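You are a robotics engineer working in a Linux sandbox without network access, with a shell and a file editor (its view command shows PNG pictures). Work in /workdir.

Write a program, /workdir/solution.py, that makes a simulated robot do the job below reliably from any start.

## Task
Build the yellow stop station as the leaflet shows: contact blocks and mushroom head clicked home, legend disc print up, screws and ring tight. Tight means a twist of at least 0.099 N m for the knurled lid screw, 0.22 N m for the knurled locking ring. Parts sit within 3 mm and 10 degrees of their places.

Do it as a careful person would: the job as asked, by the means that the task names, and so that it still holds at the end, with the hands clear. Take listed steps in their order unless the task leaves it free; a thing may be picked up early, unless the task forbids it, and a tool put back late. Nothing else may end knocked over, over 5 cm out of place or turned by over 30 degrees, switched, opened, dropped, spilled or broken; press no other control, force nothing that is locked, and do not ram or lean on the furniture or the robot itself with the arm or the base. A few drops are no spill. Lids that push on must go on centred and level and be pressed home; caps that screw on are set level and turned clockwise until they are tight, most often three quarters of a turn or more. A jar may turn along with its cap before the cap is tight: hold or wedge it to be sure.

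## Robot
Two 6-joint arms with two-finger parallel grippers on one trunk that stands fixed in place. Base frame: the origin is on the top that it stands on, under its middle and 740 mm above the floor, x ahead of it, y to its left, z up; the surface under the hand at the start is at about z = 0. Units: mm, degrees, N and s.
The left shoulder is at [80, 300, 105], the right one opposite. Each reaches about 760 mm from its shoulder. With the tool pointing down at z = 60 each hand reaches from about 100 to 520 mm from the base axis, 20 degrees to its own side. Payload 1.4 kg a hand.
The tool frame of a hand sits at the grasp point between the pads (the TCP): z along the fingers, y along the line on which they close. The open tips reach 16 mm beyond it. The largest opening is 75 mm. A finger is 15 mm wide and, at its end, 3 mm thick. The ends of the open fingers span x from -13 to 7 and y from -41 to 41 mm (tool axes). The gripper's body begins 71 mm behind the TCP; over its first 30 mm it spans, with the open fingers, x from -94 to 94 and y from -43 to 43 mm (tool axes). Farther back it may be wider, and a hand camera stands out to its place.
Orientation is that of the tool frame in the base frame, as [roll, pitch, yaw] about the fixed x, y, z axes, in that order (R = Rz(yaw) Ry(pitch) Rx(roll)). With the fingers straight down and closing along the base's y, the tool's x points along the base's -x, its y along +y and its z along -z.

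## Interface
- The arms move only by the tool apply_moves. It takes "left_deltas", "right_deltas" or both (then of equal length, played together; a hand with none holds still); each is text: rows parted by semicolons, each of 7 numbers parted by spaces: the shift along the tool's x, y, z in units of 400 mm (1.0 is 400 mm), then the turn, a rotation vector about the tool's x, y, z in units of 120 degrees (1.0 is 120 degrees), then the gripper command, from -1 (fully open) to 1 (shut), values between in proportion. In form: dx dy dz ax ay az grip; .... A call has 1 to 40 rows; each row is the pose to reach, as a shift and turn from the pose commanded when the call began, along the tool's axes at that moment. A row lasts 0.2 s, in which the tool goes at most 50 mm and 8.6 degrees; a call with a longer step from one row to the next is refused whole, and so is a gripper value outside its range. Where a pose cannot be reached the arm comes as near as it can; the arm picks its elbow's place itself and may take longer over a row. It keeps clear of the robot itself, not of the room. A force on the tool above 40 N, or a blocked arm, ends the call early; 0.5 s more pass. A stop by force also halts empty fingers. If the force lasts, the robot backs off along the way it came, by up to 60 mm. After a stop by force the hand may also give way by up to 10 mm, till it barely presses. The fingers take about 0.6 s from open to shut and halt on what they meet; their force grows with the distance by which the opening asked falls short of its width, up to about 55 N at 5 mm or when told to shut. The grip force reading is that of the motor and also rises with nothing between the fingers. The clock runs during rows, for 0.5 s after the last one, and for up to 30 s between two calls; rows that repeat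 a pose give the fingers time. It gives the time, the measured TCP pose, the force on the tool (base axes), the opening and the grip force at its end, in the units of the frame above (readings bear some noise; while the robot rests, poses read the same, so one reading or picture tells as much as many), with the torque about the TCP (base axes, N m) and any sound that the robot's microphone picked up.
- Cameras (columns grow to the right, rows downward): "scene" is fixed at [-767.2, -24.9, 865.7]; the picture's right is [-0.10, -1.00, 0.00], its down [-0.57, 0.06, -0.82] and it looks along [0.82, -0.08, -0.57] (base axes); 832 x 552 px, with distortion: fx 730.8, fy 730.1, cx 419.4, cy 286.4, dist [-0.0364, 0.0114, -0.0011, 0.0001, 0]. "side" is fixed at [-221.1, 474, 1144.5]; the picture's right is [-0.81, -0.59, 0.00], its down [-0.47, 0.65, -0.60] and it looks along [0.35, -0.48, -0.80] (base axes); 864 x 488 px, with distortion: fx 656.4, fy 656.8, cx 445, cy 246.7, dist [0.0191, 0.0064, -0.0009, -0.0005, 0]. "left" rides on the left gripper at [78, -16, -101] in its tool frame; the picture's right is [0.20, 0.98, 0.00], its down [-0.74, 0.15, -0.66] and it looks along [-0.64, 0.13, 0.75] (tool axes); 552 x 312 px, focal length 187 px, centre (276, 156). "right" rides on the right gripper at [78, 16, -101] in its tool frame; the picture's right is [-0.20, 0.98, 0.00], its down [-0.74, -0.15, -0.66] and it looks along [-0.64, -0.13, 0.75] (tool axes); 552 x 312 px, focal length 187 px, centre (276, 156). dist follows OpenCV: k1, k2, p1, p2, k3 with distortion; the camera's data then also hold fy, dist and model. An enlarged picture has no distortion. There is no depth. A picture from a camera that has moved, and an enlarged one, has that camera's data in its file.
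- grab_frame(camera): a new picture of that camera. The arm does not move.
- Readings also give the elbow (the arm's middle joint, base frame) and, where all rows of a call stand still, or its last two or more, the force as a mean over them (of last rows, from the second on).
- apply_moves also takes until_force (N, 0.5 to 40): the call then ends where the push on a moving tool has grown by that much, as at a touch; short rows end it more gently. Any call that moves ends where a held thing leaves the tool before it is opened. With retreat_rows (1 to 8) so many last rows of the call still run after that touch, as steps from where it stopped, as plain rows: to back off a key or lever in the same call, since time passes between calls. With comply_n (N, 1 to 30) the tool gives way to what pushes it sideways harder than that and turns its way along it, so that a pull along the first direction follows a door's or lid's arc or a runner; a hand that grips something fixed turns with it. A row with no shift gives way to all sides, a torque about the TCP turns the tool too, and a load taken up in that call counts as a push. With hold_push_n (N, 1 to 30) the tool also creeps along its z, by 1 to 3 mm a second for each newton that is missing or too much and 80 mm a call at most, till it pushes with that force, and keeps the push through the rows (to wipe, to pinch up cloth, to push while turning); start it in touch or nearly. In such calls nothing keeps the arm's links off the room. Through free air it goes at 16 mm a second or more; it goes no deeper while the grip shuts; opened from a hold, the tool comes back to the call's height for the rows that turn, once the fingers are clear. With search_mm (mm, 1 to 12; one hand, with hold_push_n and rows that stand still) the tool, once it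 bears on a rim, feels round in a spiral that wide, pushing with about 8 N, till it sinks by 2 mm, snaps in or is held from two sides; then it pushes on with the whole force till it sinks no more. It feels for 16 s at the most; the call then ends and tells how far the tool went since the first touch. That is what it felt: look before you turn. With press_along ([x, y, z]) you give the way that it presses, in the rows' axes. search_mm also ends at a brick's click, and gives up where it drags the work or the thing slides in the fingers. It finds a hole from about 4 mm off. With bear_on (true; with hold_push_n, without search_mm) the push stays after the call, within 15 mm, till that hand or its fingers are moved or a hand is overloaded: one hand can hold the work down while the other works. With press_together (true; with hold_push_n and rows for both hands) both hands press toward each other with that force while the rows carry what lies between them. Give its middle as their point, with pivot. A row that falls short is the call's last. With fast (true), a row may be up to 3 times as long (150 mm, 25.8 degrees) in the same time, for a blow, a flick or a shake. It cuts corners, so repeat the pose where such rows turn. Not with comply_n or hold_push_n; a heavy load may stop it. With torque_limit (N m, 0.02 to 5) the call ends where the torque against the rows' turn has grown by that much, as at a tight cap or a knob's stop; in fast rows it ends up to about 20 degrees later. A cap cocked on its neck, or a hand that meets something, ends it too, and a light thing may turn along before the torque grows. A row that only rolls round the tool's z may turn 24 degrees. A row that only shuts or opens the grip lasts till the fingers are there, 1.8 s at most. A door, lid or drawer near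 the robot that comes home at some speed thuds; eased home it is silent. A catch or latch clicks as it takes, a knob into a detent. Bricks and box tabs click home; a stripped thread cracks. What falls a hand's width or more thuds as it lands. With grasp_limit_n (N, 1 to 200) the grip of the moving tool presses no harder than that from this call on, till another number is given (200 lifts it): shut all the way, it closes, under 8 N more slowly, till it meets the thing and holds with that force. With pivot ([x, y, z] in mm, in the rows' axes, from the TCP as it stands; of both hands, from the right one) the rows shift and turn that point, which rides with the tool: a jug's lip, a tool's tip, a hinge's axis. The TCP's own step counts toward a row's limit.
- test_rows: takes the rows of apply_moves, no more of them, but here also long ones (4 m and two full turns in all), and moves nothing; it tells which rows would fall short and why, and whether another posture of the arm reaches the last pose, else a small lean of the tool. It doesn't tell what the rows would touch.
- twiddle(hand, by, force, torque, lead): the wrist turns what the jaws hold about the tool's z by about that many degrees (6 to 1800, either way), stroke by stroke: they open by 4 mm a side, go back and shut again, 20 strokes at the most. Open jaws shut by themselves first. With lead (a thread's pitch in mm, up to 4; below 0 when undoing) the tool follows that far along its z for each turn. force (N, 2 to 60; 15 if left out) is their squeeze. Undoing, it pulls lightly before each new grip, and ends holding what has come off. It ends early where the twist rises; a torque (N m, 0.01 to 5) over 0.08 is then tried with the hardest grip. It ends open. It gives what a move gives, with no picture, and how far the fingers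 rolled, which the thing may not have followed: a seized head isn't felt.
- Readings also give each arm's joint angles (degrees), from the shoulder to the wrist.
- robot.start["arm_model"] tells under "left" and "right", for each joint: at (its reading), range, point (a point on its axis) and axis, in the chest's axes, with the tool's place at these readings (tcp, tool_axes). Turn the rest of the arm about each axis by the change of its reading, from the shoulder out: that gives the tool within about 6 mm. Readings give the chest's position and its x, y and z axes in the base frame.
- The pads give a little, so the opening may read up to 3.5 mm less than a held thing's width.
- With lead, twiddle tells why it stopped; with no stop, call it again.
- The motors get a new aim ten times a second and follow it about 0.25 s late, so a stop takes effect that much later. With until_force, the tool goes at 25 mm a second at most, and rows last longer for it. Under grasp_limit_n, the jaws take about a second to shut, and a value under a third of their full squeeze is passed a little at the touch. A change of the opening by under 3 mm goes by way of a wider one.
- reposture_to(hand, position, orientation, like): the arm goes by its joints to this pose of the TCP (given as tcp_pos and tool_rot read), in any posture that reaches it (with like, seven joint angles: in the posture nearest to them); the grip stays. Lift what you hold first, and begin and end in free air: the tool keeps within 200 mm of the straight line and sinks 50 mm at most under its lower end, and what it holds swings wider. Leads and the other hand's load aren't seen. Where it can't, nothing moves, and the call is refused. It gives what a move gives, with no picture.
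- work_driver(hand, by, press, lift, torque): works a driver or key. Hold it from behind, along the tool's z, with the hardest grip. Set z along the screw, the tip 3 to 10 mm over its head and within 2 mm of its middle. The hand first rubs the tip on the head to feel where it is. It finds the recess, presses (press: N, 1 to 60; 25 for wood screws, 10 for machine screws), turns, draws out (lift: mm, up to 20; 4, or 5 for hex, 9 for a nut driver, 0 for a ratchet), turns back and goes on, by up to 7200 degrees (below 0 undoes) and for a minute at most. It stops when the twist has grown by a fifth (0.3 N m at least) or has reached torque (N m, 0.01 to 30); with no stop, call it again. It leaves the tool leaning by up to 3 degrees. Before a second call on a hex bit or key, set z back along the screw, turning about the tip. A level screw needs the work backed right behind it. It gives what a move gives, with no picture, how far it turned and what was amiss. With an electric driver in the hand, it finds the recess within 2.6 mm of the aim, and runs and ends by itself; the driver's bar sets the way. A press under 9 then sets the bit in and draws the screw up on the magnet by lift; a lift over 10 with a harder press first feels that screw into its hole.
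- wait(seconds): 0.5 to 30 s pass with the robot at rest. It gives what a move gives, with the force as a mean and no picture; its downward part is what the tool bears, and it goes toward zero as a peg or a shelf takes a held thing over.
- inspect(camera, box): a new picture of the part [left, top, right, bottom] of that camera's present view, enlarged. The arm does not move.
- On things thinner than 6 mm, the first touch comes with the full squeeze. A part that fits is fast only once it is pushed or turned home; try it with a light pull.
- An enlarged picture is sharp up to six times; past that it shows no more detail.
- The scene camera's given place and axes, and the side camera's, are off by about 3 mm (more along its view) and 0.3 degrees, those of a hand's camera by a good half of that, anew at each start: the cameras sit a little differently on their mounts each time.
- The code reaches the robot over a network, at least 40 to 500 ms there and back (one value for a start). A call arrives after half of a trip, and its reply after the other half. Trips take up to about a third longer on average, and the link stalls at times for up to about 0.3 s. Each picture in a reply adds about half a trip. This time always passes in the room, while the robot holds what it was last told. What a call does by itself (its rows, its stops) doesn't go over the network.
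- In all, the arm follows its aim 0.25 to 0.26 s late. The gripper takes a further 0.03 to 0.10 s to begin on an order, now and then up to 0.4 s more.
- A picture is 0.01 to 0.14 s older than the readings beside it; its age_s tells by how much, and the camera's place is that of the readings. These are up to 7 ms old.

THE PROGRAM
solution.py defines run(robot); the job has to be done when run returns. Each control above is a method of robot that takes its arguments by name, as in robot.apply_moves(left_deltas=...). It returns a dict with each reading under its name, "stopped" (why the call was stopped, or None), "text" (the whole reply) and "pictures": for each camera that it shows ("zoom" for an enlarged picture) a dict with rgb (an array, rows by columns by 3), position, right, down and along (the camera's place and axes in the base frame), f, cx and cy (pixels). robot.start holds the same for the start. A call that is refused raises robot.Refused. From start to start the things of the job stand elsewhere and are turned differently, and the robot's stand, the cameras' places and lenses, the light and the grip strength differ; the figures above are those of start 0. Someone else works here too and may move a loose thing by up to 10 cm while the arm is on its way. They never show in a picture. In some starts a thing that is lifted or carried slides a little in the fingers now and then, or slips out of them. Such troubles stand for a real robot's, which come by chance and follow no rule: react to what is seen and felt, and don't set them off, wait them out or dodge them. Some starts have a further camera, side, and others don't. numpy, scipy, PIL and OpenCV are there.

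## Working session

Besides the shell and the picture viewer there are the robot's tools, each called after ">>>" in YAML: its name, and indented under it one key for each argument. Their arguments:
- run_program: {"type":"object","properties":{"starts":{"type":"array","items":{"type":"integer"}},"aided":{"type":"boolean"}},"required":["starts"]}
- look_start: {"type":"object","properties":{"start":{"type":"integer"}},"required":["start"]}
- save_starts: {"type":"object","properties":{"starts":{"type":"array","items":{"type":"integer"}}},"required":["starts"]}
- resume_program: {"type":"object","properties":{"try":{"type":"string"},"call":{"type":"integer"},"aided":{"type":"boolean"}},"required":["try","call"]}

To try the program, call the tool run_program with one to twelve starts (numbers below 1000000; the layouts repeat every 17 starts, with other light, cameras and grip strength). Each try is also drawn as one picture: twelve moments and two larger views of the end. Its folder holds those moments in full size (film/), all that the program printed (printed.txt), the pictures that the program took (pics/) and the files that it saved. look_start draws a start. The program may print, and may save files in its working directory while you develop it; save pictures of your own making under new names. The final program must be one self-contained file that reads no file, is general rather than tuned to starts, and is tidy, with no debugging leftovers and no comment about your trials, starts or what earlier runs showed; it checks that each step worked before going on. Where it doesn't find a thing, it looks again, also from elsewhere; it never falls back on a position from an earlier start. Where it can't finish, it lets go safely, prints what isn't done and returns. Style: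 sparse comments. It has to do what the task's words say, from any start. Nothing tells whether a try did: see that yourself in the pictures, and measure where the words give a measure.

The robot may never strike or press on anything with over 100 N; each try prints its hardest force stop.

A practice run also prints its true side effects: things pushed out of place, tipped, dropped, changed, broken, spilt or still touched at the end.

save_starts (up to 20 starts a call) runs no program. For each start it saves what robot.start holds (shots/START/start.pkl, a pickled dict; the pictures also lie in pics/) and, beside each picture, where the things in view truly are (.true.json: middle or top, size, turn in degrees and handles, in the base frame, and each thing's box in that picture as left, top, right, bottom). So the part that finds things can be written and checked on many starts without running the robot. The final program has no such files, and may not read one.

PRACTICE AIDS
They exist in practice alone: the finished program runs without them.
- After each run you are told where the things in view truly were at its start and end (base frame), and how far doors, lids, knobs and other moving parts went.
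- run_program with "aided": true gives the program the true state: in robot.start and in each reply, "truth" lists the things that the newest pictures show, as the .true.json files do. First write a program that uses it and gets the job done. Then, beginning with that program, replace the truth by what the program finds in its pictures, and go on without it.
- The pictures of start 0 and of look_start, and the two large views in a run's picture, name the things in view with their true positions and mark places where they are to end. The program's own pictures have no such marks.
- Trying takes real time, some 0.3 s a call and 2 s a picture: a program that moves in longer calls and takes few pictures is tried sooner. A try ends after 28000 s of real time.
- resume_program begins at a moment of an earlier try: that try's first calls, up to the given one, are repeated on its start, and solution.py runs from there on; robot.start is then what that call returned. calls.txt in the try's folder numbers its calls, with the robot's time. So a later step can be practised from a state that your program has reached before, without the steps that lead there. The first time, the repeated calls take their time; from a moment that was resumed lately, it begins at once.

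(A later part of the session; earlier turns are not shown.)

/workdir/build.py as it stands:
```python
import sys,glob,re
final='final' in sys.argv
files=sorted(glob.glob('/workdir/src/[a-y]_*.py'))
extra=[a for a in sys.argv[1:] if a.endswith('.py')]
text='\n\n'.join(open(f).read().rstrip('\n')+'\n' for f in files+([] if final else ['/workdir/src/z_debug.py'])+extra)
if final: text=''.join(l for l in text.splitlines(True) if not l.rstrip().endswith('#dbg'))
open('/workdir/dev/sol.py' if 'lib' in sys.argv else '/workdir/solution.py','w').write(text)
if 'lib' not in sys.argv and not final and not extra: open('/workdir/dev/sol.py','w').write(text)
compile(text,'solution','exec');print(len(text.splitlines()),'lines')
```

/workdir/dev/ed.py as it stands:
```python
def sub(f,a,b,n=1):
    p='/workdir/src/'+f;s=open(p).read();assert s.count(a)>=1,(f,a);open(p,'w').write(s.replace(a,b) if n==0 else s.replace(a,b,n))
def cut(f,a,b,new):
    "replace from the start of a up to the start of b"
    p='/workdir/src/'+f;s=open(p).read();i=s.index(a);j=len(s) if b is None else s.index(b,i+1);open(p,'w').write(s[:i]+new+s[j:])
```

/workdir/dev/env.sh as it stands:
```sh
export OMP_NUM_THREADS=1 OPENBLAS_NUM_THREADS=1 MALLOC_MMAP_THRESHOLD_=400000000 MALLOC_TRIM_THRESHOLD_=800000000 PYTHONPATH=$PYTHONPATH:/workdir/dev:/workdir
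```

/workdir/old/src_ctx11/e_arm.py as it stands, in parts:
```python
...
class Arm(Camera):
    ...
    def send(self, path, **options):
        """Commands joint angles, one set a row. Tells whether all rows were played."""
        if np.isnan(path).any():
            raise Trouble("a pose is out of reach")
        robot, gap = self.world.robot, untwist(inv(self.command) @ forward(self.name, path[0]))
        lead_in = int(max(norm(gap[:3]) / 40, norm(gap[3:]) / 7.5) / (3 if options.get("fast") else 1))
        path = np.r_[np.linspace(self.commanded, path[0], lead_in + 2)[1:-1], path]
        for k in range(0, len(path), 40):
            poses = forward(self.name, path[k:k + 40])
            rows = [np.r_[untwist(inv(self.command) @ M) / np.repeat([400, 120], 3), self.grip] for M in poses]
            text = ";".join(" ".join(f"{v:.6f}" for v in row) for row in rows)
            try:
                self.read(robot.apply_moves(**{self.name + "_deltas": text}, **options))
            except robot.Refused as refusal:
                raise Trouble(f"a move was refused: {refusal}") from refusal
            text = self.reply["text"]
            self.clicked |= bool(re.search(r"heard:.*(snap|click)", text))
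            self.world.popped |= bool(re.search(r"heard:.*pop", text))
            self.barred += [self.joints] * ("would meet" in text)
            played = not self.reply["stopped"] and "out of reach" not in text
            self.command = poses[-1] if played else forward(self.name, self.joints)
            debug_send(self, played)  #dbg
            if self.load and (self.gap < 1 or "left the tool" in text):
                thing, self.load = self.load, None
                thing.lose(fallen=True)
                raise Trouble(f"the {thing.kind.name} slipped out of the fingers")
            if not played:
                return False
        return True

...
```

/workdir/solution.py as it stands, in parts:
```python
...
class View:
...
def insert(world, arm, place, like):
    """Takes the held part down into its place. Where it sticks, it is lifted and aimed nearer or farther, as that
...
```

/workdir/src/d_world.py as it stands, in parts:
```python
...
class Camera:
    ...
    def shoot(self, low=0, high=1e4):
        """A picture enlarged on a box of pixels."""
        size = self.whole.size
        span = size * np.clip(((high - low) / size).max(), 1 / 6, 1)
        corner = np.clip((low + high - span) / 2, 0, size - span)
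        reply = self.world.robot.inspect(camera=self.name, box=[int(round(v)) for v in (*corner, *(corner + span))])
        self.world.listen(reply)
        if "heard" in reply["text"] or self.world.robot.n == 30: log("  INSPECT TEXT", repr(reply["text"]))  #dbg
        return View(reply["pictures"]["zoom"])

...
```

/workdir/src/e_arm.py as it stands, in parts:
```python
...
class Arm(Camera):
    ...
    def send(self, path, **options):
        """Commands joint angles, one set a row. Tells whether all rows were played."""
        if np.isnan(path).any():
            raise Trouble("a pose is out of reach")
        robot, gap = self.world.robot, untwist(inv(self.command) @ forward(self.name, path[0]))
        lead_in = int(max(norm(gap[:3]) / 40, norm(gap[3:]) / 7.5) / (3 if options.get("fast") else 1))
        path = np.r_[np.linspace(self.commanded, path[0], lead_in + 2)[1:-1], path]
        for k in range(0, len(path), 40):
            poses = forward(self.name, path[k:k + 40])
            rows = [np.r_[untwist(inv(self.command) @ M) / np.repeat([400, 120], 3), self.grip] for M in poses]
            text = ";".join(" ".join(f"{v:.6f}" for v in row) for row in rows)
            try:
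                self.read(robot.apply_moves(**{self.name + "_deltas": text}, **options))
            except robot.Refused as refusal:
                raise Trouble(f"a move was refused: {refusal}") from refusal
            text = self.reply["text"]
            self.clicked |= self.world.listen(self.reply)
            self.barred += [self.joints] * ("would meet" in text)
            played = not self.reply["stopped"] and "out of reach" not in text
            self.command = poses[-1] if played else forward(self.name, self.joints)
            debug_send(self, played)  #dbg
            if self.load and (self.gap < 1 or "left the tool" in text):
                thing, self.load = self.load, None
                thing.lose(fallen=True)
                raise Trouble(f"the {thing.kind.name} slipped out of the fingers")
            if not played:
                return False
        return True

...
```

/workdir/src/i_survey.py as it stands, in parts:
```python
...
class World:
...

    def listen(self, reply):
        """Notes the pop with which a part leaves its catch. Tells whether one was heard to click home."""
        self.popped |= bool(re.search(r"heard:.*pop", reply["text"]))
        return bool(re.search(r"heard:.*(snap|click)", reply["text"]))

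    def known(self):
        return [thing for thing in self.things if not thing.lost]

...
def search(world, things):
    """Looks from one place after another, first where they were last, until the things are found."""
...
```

```bash
cd /workdir && cat src/a_geometry.py src/b_shapes.py src/c_vision.py
```

```text
"""Assembles the stop station: contact blocks, grommets, lid, screws, legend disc, ring and mushroom head.

Parts are located by fitting their outlines to pictures. Every fit also refines one Kalman filter that holds the
parts' poses together with the errors of the arms and cameras. Units are mm, degrees and N.
"""
import collections
import contextlib
import functools
import itertools
import re

import cv2
import numpy as np
from scipy.spatial import ConvexHull
from scipy.spatial.transform import Rotation

# ---------------------------------------------------------------------------------------------- geometry

inv, norm = np.linalg.inv, np.linalg.norm


def turn(axis, degrees):
    a, i = np.radians(degrees), "xyz".index(axis)
    j, k = (i + 1) % 3, (i + 2) % 3
    M = np.zeros(np.shape(a) + (4, 4))
    M[..., i, i] = M[..., 3, 3] = 1
    M[..., j, j] = M[..., k, k] = np.cos(a)
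    M[..., k, j], M[..., j, k] = np.sin(a), -np.sin(a)
    return M


def shift(x=0.0, y=0.0, z=0.0):
    M = np.tile(np.eye(4), np.broadcast(x, y, z).shape + (1, 1))
    M[..., 0, 3], M[..., 1, 3], M[..., 2, 3] = x, y, z
    return M


def frame(axes, origin):
    return np.r_[np.c_[axes, origin], [[0, 0, 0, 1]]]


def twist(x):
    return frame(Rotation.from_rotvec(x[3:], degrees=True).as_matrix(), x[:3])


def untwist(M):
    return np.r_[M[:3, 3], Rotation.from_matrix(M[:3, :3]).as_rotvec(degrees=True)]


def adjoint(M):
    A = np.kron(np.eye(2), M[:3, :3])
    A[:3, 3:] = np.radians(np.cross(M[:3, 3], M[:3, :3].T).T)
    return A


def move(M, points):
    return np.asarray(points) @ np.swapaxes(M[..., :3, :3], -1, -2) + M[..., None, :3, 3]


def blend(a, b, share):
    return a @ twist(share * untwist(inv(a) @ b))


def spread(pose, across, up, tilt, yaw):
    """Covariance, in a pose's own axes, of errors that are given about the vertical."""
    R = np.kron(np.eye(2), pose[:3, :3])
    return R.T @ np.diag(np.square([across, across, up, tilt, tilt, yaw])) @ R


SHOULDER = {"left": np.array([60.0, 300, 105]), "right": np.array([60.0, -300, 105])}
LOWEST, HIGHEST = np.array([-148.0, -88, 20, -88, 2, -118]), np.array([148.0, 118, 175, 88, 178, 118])
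JOINT_AXES = np.array([[0, 0, 1], [0, 1, 0], [0, 1, 0], [0, 1, 0], [0, 0, -1], [1, 0, 0]])
FLANGE = turn("y", 90) @ shift(44, 0, 166.2)


def links(side, q):
    """The frames of the six joints and of the tool."""
    q = np.moveaxis(q, -1, 0)
    steps = [shift(*SHOULDER[side]) @ turn("z", q[0]), shift(20) @ turn("y", q[1]),
             shift(z=264) @ turn("y", q[2] - 90), shift(245, 0, 60) @ turn("y", q[3]),
             shift(74) @ turn("z", 90 - q[4]), turn("x", q[5]), FLANGE]
    return np.stack(list(itertools.accumulate(steps, np.matmul)), -3)


def forward(side, q):
    return links(side, q)[..., 6, :, :]


def inverse(side, pose):
    """Joint angles for tool poses; nan where they are out of reach."""
    wrist = pose @ inv(FLANGE)
    x, y, z = np.moveaxis(wrist[..., :3, 3] - SHOULDER[side], -1, 0)
    swing = np.degrees(np.arctan2(y, x))
    L = turn("z", -swing) @ wrist
    aside = np.degrees(np.arcsin(np.clip(L[..., 1, 0], -1, 1)))
    pitch = (np.degrees(np.arctan2(-L[..., 2, 0], L[..., 0, 0])) + 90) % 360 - 90
    roll = np.degrees(np.arctan2(-L[..., 1, 2], L[..., 1, 1]))
    out, up = np.hypot(x, y) - 20 - 74 * np.cos(np.radians(pitch)), z + 74 * np.sin(np.radians(pitch))
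    span, fore = np.hypot(out, up), np.hypot(245, 60)
    span = np.where(span < 265 + fore, np.minimum(span, 263.999 + fore), span)  # readings are noisy
    with np.errstate(invalid="ignore"):
        shoulder = np.degrees(np.arctan2(out, up) - np.arccos((span**2 + 264**2 - fore**2) / (2 * span * 264)))
        elbow = 180 - np.degrees(np.arccos((264**2 + fore**2 - span**2) / (2 * 264 * fore)) - np.arctan2(60, 245))
    return np.stack([swing, shoulder, elbow, pitch + 90 - shoulder - elbow, 90 - aside, roll], -1)


def jacobian(side, q, pose):
    """How a frame carried by the tool shifts and turns, in its own axes, per degree of each joint."""
    return np.stack([adjoint(inv(pose) @ F)[:, 3:] @ a for F, a in zip(links(side, q), JOINT_AXES)], 1)
# ---------------------------------------------------------------------------------------------- shapes

COLOURS = dict(table=(120, 138, 155), black=(20, 20, 20), white=(165, 160, 150), steel=(125, 121, 118),
               red=(160, 28, 28), green=(20, 95, 50), yellow=(200, 135, 2), brass=(130, 90, 15), rubber=(66, 66, 67),
               lemon=(170, 150, 10), finger=(45, 45, 45), grey=(95, 95, 98), hole=(25, 18, 8), shade=(70, 68, 64),
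               unknown=(0, 0, 0))
MATERIAL = {name: i for i, name in enumerate(COLOURS)}


class Solid:
    """The convex hull of some points. weight and crease tell how far its outline and its folds can be trusted."""

    def __init__(self, points, material, weight=1.0, crease=0.0):
        self.points = np.array(points, float).reshape(-1, 3)
        self.material, self.weight, self.crease = material, weight, crease
        hull = ConvexHull(self.points)
        planes, face = np.unique(hull.equations.round(5) + 0.0, axis=0, return_inverse=True)
        self.normals, self.offsets, face = planes[:, :3], -planes[:, 3], face.ravel()
        edges = np.concatenate([np.c_[hull.simplices[:, k - 1], hull.simplices[:, k - 2], face,
                                      face[hull.neighbors[:, k]]] for k in range(3)])
        self.edges = edges[edges[:, 2] < edges[:, 3]]

    def moved(self, pose, weight=1.0):
        return Solid(move(pose, self.points), self.material, self.weight * weight, self.crease)


def outline_at(z, x0, x1, y0, y1, cut=0.0):
    corners = itertools.product(((x0, 1), (x1, -1)), ((y0, 1), (y1, -1)))
    return [p for (x, i), (y, j) in corners for p in ((x + i * cut, y, z), (x, y + j * cut, z))]


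def box(x0, x1, y0, y1, z0, z1, material, cut=0.0, **trust):
    return Solid([outline_at(z, x0, x1, y0, y1, cut) for z in (z0, z1)], material, **trust)


def lathe(profile, material, at=np.eye(4), sides=24, **trust):
    a, grow = np.arange(sides) * 2 * np.pi / sides, 1 + (np.pi / sides)**2 / 3
    rings = [np.c_[grow * r * np.cos(a), grow * r * np.sin(a), np.full(sides, z)] for r, z in profile]
    return Solid(move(at, rings), material, **trust)


def cylinder(radius, z0, z1, material, at=np.eye(4), sides=24, **trust):
    return lathe([(radius, z0), (radius, z1)], material, at, sides, **trust)


class Model:
    def __init__(self, solids):
        self.solids = solids
        first = np.cumsum([(0, 0)] + [(len(s.points), len(s.normals)) for s in solids], 0)
        self.points, self.firsts = np.concatenate([s.points for s in solids]), first[1:-1, 0]
        self.normals = np.concatenate([s.normals for s in solids])
        self.offsets = np.concatenate([s.offsets for s in solids])
        self.edges = np.concatenate([s.edges + k.repeat(2) for s, k in zip(solids, first)])
        self.owner = np.repeat(np.arange(len(solids)), [len(s.edges) for s in solids])
        self.centres = np.array([s.points.mean(0) for s in solids])
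        self.radii = np.array([norm(s.points - c, axis=1).max() for s, c in zip(solids, self.centres)])
        self.material = np.array([MATERIAL[s.material] for s in solids])
        self.weight, self.crease = np.array([(s.weight, s.crease) for s in solids]).T
        self.sharp = np.repeat(self.weight > 0, [len(s.points) for s in solids])
        self.middle = (self.points[self.sharp].min(0) + self.points[self.sharp].max(0)) / 2
        self.size = norm(self.points - self.middle, axis=1).max()

    def cast(self, pose, rays):
        """Depth, solid and face normal that each camera ray meets first."""
        eye, ways = inv(pose)[:3, 3], np.asarray(rays) @ pose[:3, :3]
        depth, solid, normal = np.full(len(rays), np.inf), np.full(len(rays), -1), np.zeros((len(rays), 3))
        centres = self.centres - eye
        near = (centres**2).sum(1) - (ways @ centres.T)**2 / (ways**2).sum(1)[:, None] < self.radii**2
        for i in np.flatnonzero(near.any(0)):
            s, k = self.solids[i], np.flatnonzero(near[:, i])
            slope = ways[k] @ s.normals.T
            t = (s.offsets - s.normals @ eye) / np.where(slope == 0, 1e-12, slope)
            entries = np.where(slope < 0, t, -np.inf)
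            entry = entries.max(1)
            hit = (entry > 0) & (entry < np.where(slope >= 0, t, np.inf).min(1)) & (entry < depth[k] - 1e-4)
            depth[k[hit]], solid[k[hit]], normal[k[hit]] = entry[hit], i, s.normals[entries.argmax(1)[hit]]
        return depth, solid, normal


def base_solids():
    solids = [box(-70, 70, -60, 60, 0, 10, "steel", 6, weight=0), box(-36, 36, -35, 35, 10, 13.2, "black", weight=0)]
    ribs = [((-26.3, 26.3, 17.2, 20.25), (-27.2, 27.2, 18.5, 21.15)),
            ((23.15, 26.3, -20.25, 20.25), (24.45, 27.2, -21.15, 21.15)),
            ((6.15, 10.85, -19.2, 19.2), (7.45, 9.55, -18.2, 18.2))]
    for foot, top in ribs:
        solids += [box(*foot, 13.2, 18.8, "shade", weight=0.3),
                   Solid([outline_at(18.8, *foot), outline_at(20, *top)], "white")]
    solids += [box(-37, 37, 33.2, 36, 10, 42, "black"), box(34.2, 37, -8.3, 8.3, 10, 24, "black")]
    for s in (1, -1):
        solids += [box(34.2, 37, s * 8.3, s * 33.2, 10, 42, "black"),
                   lathe([(5.1, 13), (5.1, 46.5), (4.2, 47.3)], "black", shift(28, s * 27), 12)]
    return solids + [s.moved(turn("z", 180)) for s in solids[2:]]


def block_solids(colour):
    body = [outline_at(z, b - 5.97, 5.97 - b, b - 16.92, 16.92 - b) for z, b in ((0, 0), (38.2, 0), (39.7, 1.2))]
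    return [Solid(body, colour), box(-2.55, 2.55, -4, 4, 39.7, 43, "white")] + [
        cylinder(2.9, 39.7, 40.2, "steel", shift(y=y), 12, weight=0.5) for y in (11.5, -11.5)]


def grommet_solids():
    boss = shift(z=9.8) @ turn("y", 90)
    half = [box(1.9, 4.9, -10.5, 10.5, 0, 18.8, "rubber", crease=0.4),
            lathe([(6, 4.9), (6, 6.75), (5.6, 7.55)], "rubber", boss, 16), cylinder(2.8, 6.5, 7.56, "black", boss, 12)]
    return [box(-1.9, 1.9, -7.7, 7.7, 1.9, 18.8, "rubber", crease=0.4)] + half + [s.moved(turn("z", 180)) for s in half]


def lid_solids():
    return [box(-36.85, 36.85, -35.85, 35.85, 0, 34.2, "yellow", 1.65),
            lathe([(10.1, 34.2), (10.1, 47.3), (9.2, 48.7)], "black"),
            lathe([(5, 48.7), (5, 58.5), (4.1, 59.5)], "white", sides=16)] + [
        cylinder(2, 33, 34.21, "hole", shift(s * 28, s * 27), 12, weight=1.2) for s in (1, -1)]


def screw_solids():
    return [cylinder(7.75, 0, 13.8, "brass"), cylinder(1.76, -33.6, 0, "brass", sides=12)]


def disc_solids():
    return [cylinder(28.35, 0, 1.9, "lemon", sides=40), cylinder(11.3, 1, 1.91, "unknown", sides=32, weight=0.5)]


def ring_solids():
    return [cylinder(15.75, 0, 10, "table", sides=32, crease=0.3), cylinder(15.75, 10, 10.05, "steel", sides=32),
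            cylinder(11.4, 9, 10.06, "unknown", sides=32, weight=0.25)]


def head_solids():
    return [lathe([(18.7, 10.1), (19.05, 10.9), (19.05, 18), (15, 21.5)], "red", sides=32),
            cylinder(11.2, 0, 10.1, "red")]


def holder_solids():
    return [box(-80, 80, -20, 20, 0, 18, "grey", 4, crease=0.5)] + [
        cylinder(2.6, 17, 18.01, "black", shift(x), 12) for x in (-65, -25)]


@functools.lru_cache(8)
def finger_model(gap):
    sections = [[(6, 0, 12.3), (6.1, 2.75, 12.3), (-6.1, 1.5, 12.3), (-6.1, 0, 12.3)],
                [(6, 0.65, -13.6), (5.95, 7.4, -13.6), (-28, 3.6, -13.6), (-28, 0.6, -13.6)],
                [(6, 3.7, -55), (6.5, 24.2, -55), (-73, 11, -55), (-73, 5, -55)]]
    sections = np.array(sections) + [0, gap / 2, 0]
    fingers = [Solid(sections[k:k + 2] * [1, s, 1], "finger") for k in (0, 1) for s in (1, -1)]
    return Model(fingers + [box(-94, 10, -62, 62, -95, -55, "finger", weight=0)])
# ---------------------------------------------------------------------------------------------- outline fitting


def features(rgb):
    """Log brightness and two colour opponents, which shadows leave nearly unchanged."""
    r, g, b = np.moveaxis(np.asarray(rgb, np.float32), -1, 0)
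    total = r + g + b + 60
    return np.stack([np.log(0.3 * r + 0.59 * g + 0.11 * b + 15), 4 * (r - g) / total, 2 * (r + g - 2 * b) / total], -1)


def expected_contrasts():
    f = features(list(COLOURS.values()))
    steps = f[:, None] - f[None]
    steps[..., 0] = np.sign(steps[..., 0]) * np.maximum(abs(steps[..., 0]) - 0.3, 0)
    return steps


CONTRAST = expected_contrasts()


def picture_pose(picture):
    axes = Rotation.from_matrix(np.c_[picture["right"], picture["down"], picture["along"]]).as_matrix()
    return frame(axes, picture["position"])


class View:
    def __init__(self, picture):
        self.rgb, self.focal = picture["rgb"], picture["f"]
        self.centre, self.size = np.array([picture["cx"], picture["cy"]]) - 0.5, np.array(self.rgb.shape[1::-1])
        self.colours = cv2.GaussianBlur(np.float32(self.rgb), (0, 0), 0.7)
        self.features = features(self.colours)

    def project(self, points):
        return points[..., :2] / np.maximum(points[..., 2:], 1) * self.focal + self.centre

    def rays(self, pixels):
        return np.c_[(np.asarray(pixels) - self.centre) / self.focal, np.ones(len(pixels))]

    def sample(self, pixels):
        u, v = np.moveaxis(pixels.astype(np.float32), -1, 0)
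        return cv2.remap(self.colours, u, v, cv2.INTER_LINEAR, borderMode=cv2.BORDER_REPLICATE)

    def sample_at(self, points, image, outside):
        """An image's values where a table of points appears."""
        u, v = np.moveaxis(np.clip(self.project(points), -9, 9999).astype(np.float32), -1, 0)
        return cv2.remap(image, u, v, cv2.INTER_LINEAR, borderValue=(outside,) * 4)


class Outline:
    """Points on the edges of a model that a view should show, each with the contrast to expect there."""

    def __init__(self, view, model, pose, others, spacing):
        self.view, edges, owner = view, model.edges, model.owner
        facing = model.normals @ inv(pose)[:3, 3] > model.offsets
        a, b = facing[edges[:, 2]], facing[edges[:, 3]]
        sharp = (model.normals[edges[:, 2]] * model.normals[edges[:, 3]]).sum(1) < 0.6
        corners = move(pose, model.points)
        e = np.flatnonzero(((a != b) | (a & b & sharp & (model.crease[owner] > 0))) & (model.weight[owner] > 0)
                           & (corners[edges[:, :2], 2].min(1) > 20))
        along = view.project(corners[edges[e, 1]]) - view.project(corners[edges[e, 0]])
        length = np.minimum(norm(along, axis=1), 2000) + 1e-9
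        marks = np.arange(spacing / 2, length.sum(), spacing)
        k = np.searchsorted(np.cumsum(length), marks)
        rest, e = ((np.cumsum(length)[k] - marks) / length[k])[:, None], e[k]
        points, solid = model.points[edges[e, 0]] * rest + model.points[edges[e, 1]] * (1 - rest), owner[e]
        pixels, normals = view.project(move(pose, points)), along[k, ::-1] * [1, -1] / norm(along[k], axis=1)[:, None]
        normals *= np.sign(((pixels - view.project(move(pose, model.centres))[solid]) * normals).sum(1))[:, None]

        rays = view.rays(np.r_[pixels - 1.2 * normals, pixels + 1.2 * normals])
        depth, hit, face = model.cast(pose, rays)
        material = np.where(hit < 0, MATERIAL["table"], model.material[hit])
        for other, other_pose in others:
            other_depth, other_hit, _ = other.cast(other_pose, rays)
            nearer = other_depth < depth
            depth[nearer], hit[nearer], material[nearer] = other_depth[nearer], -1, other.material[other_hit[nearer]]
        (inner, outer), depth, face = material.reshape(2, -1), np.minimum(depth, 1e6).reshape(2, -1), np.split(face, 2)
        shown = (hit[:len(e)] == solid) & (depth[1] > move(pose, points)[:, 2] - 2.5)
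        shown &= ((pixels > 3) & (pixels < view.size - 4)).all(1)
        folded = ((face[0] * face[1]).sum(1) < 0.6) | (abs(depth[0] - depth[1]) > 2.5)
        free = (inner == outer) | (inner == MATERIAL["unknown"]) | (outer == MATERIAL["unknown"])
        contrast = CONTRAST[outer, inner]
        size = norm(contrast, axis=1)
        weight = model.weight[solid] * np.where(inner == outer, model.crease[solid] * folded,
                                                np.where(free, 0.6, np.minimum(size / 0.4, 1)))
        k = shown & (weight > 0.05)
        self.points, self.normals, self.weight, self.free = points[k], normals[k], weight[k], free[k]
        self.contrast = contrast[k] / (size[k, None] + 1e-9)
        self.level = np.where(self.free, 0.03, np.clip(0.05 * size[k], 0.022, 0.07))

    def pixels(self, pose):
        return self.view.project(move(pose, self.points))

    def response(self, gradient):
        signed = np.maximum((gradient * self.contrast[:, None]).sum(2), 0)
        return np.where(self.free[:, None], norm(gradient, axis=2), signed) / self.level[:, None]

    def best_slide(self, pose, reach):
        """The pose slid across the picture, by up to reach pixels, to where the edges match best."""
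        step = max(2.0, reach / 18)
        grid = np.arange(-np.ceil(reach / step), np.ceil(reach / step) + 1) * step
        slides = np.stack(np.meshgrid(grid, grid), -1).reshape(-1, 2)
        at, out = self.pixels(pose)[:, None] + slides, 0.75 * step * self.normals[:, None]
        r = self.response((features(self.view.sample(at + out)) - features(self.view.sample(at - out))) / 3)
        score = self.weight @ (r * r / (1 + r * r)) * (1 - 0.15 * (slides**2).sum(1) / reach**2)
        return shift(*slides[score.argmax()] * move(pose, self.points)[:, 2].mean() / self.view.focal) @ pose

    def find_edges(self, pose, reach):
        """Edges lie where the plain colours change fastest; the features tell how well they suit the model."""
        pixels, steps = self.pixels(pose), np.arange(-reach - 1.0, reach + 2)
        profile = self.view.sample(pixels[:, None] + steps[:, None] * self.normals[:, None])
        slope, looks = norm(profile[:, 2:] - profile[:, :-2], axis=2), features(profile)
        r = self.response((looks[:, 3:-1] - looks[:, 1:-3]) / 2)
        a, b, c = slope[:, :-2], slope[:, 1:-1], slope[:, 2:]
        peaks = np.where((b > a) & (b >= c) & (r > 0.4), r, 0)
        k = np.argsort(-peaks, 1)[:, :4]
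        a, b, c, height = (np.take_along_axis(x, k, 1) for x in (a, b, c, peaks))
        fine = np.clip((a - c) / (2 * np.minimum(a - 2 * b + c, -1e-6)), -0.5, 0.5)
        self.found = (pixels * self.normals).sum(1)[:, None] + steps[2:-2][k] + fine
        self.strength = height**2 / (1 + height**2) * np.sqrt(height / (height[:, :1] + 1e-9))

    def misses(self, pose):
        return self.found - (self.pixels(pose) * self.normals).sum(1)[:, None]

    def pull(self, pose, sigma):
        """Information matrix and vector of the found edges, for a twist of the model in its own axes."""
        miss, X = self.misses(pose), move(pose, self.points)
        share = self.strength * np.exp(-0.5 * (miss / sigma)**2)
        total = share.sum(1)
        weight = self.weight * total / (total + 0.15) / (4 * sigma**2)
        slide = np.c_[self.normals, -(self.normals * X[:, :2]).sum(1) / X[:, 2]] * (self.view.focal / X[:, 2:])
        J = np.c_[slide @ pose[:3, :3], np.radians(np.cross(self.points, slide @ pose[:3, :3]))]
        return J.T @ (J * weight[:, None]), J.T @ (weight * (share * miss).sum(1) / (total + 1e-12))

    def support(self, pose):
        matched = (self.strength * np.exp(-0.5 * (self.misses(pose) / 1.5)**4)).max(1)
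        return float(matched @ self.weight / self.weight.sum())


class Fit:
    """A model's pose in a view, from a guess and its covariance. support is the share of its outline found.
    blur is how many mm larger or smaller than its model the thing may look."""

    def __init__(self, view, model, guess, covariance, others=(), start=None, blur=0.2):
        self.guess, self.pose = guess, guess if start is None else start
        self.support = self.length = self.surprise = 0.0
        self.covariance, precision = covariance, inv(covariance)
        middle = guess @ shift(*model.middle)
        ray, scale = middle[:3, 3] @ guess[:3, :3], view.focal / max(middle[2, 3], 20)
        bias = np.diag(np.square([0.1, 0.1, 0.1, 0.3, 0.3, 0.3]))
        bias[:3, :3] += np.outer(ray, ray) * (blur / min(model.size, 50))**2
        across = np.eye(2, 3) @ (np.eye(3) - np.outer(middle[:3, 3], [0, 0, 1]) / middle[2, 3]) @ guess[:3, :3]
        across = across @ adjoint(shift(*-model.middle))[:3]
        reach = 3 * scale * np.sqrt(np.linalg.eigvalsh(across @ covariance @ across.T)[-1])
        for sigma in ([None] if reach > 5 and start is None else []) + [4, 2.5, 1.5, 0.8]:
            self.outline = Outline(view, model, self.pose, others, 4.0 if sigma else 6.0)
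            if len(self.outline.points) < 8:
                return
            if sigma is None:
                self.pose = self.outline.best_slide(self.pose, reach)
                continue
            self.outline.find_edges(self.pose, int(2.5 * sigma + 2))
            for _ in range(4):
                H, g = self.outline.pull(self.pose, sigma)
                temper = inv(np.eye(6) + H @ bias)
                self.covariance = inv(temper @ H + precision)
                back = untwist(inv(self.pose) @ guess)
                self.pose = self.pose @ twist(self.covariance @ (temper @ g + precision @ back))
        self.support, self.length = self.outline.support(self.pose), 4 * self.outline.weight.sum() / scale
        error = untwist(inv(guess) @ self.pose)
        self.surprise = np.sqrt(error @ precision @ error)
```

```bash
cd /workdir && . dev/env.sh && python3 - <<'E'
import sys; sys.path.insert(0,'dev')
from ed import *
cut('i_survey.py','    def listen(self, reply):','    def known(self):','')
sub('e_arm.py','''            self.clicked |= self.world.listen(self.reply)
''','''            self.clicked |= bool(re.search(r"heard:.*(snap|click)", text))
            self.world.popped |= bool(re.search(r"heard:.*pop", text))
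''')
cut('d_world.py','        self.world.listen(reply)','        return View(reply["pictures"]["zoom"])','')
E
rm dev/repress; diff -r old/src_ctx11 src | grep -v "^---" | cut -c1-170; python3 build.py final && cp solution.py old/final_cand_065.py; python3 build.py dev/x31.py
```

```text
diff -r old/src_ctx11/j_handling.py src/j_handling.py
29c29
< def withdraw(arm, rise=12.0):
> def withdraw(arm, rise=12.0, gently=False):
38,39c38,42
<     if len(best[1]):
<         arm.glide(*best[1])
>     poses = list(best[1])
>     if poses and gently:
>         arm.sink(poses.pop(0))
>     if poses:
>         arm.glide(*poses)
171c174,175
<         except Trouble as trouble:
>         except (Trouble, ValueError, world.robot.Refused) as trouble:
>             if not isinstance(trouble, Trouble): log("CRASH", __import__("traceback").format_exc())  #dbg
diff -r old/src_ctx11/k_job.py src/k_job.py
79c79
<     aims = (-0.8, -2.2, -3.6, 0.6, -5) if thing.kind is SCREW else (0, -1, 1, -2, 2)
>     aims = (-0.8, -2.2, -3.6, 0.6, -5) if thing.kind is SCREW else (-0.4, -1.4, 0.6, -2.4, 1.6)
142c142
<     withdraw(arm, 20)
>     withdraw(arm, 20, gently=True)
161a162
>     world.popped = False
169,170c170,172
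<         withdraw(arm)
<     world.popped = False
>         withdraw(arm, gently=True)
>     if world.popped:
>         raise Trouble("a part doesn't stay in its catch")
298a301
>         if len(world.filled) in (5, 11) and os.path.exists("/workdir/dev/repress"): log("REPRESS"); insist(world, press_home, tries=6); log("REPRESSED")  #dbg
300c303,304
<             insist(world, press_home, tries=3)
>             print("a part was heard to pop out of its catch")
>             insist(world, press_home, tries=6)
304,311c308,312
< def stand_clear(world):
<     """Sets down whatever a hand still holds and takes both hands away."""
<     for arm in world.arms:
<         with contextlib.suppress(Trouble):
<             if arm.load:
<                 set_down(world, arm, choose_stopover(world, arm, STEPS[len(world.filled)][1]))
<         with contextlib.suppress(Trouble):
<             park(arm)
> def stand_clear(world, arm):
>     """Sets down whatever a hand still holds and takes it away."""
>     if arm.load:
>         set_down(world, arm, choose_stopover(world, arm, STEPS[len(world.filled)][1]))
>     park(arm)
322c323,325
<     stand_clear(world)
>     for arm in world.arms:
>         with contextlib.suppress(Exception):
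>             insist(world, stand_clear, arm, tries=3)
diff -r old/src_ctx11/z_debug.py src/z_debug.py
86c86,88
<     stand_clear(world)
>     for arm in world.arms:
>         try: insist(world, stand_clear, arm, tries=3)
>         except Exception as e: log('CRASH in stand_clear', repr(e))
2176 lines
2343 lines
```

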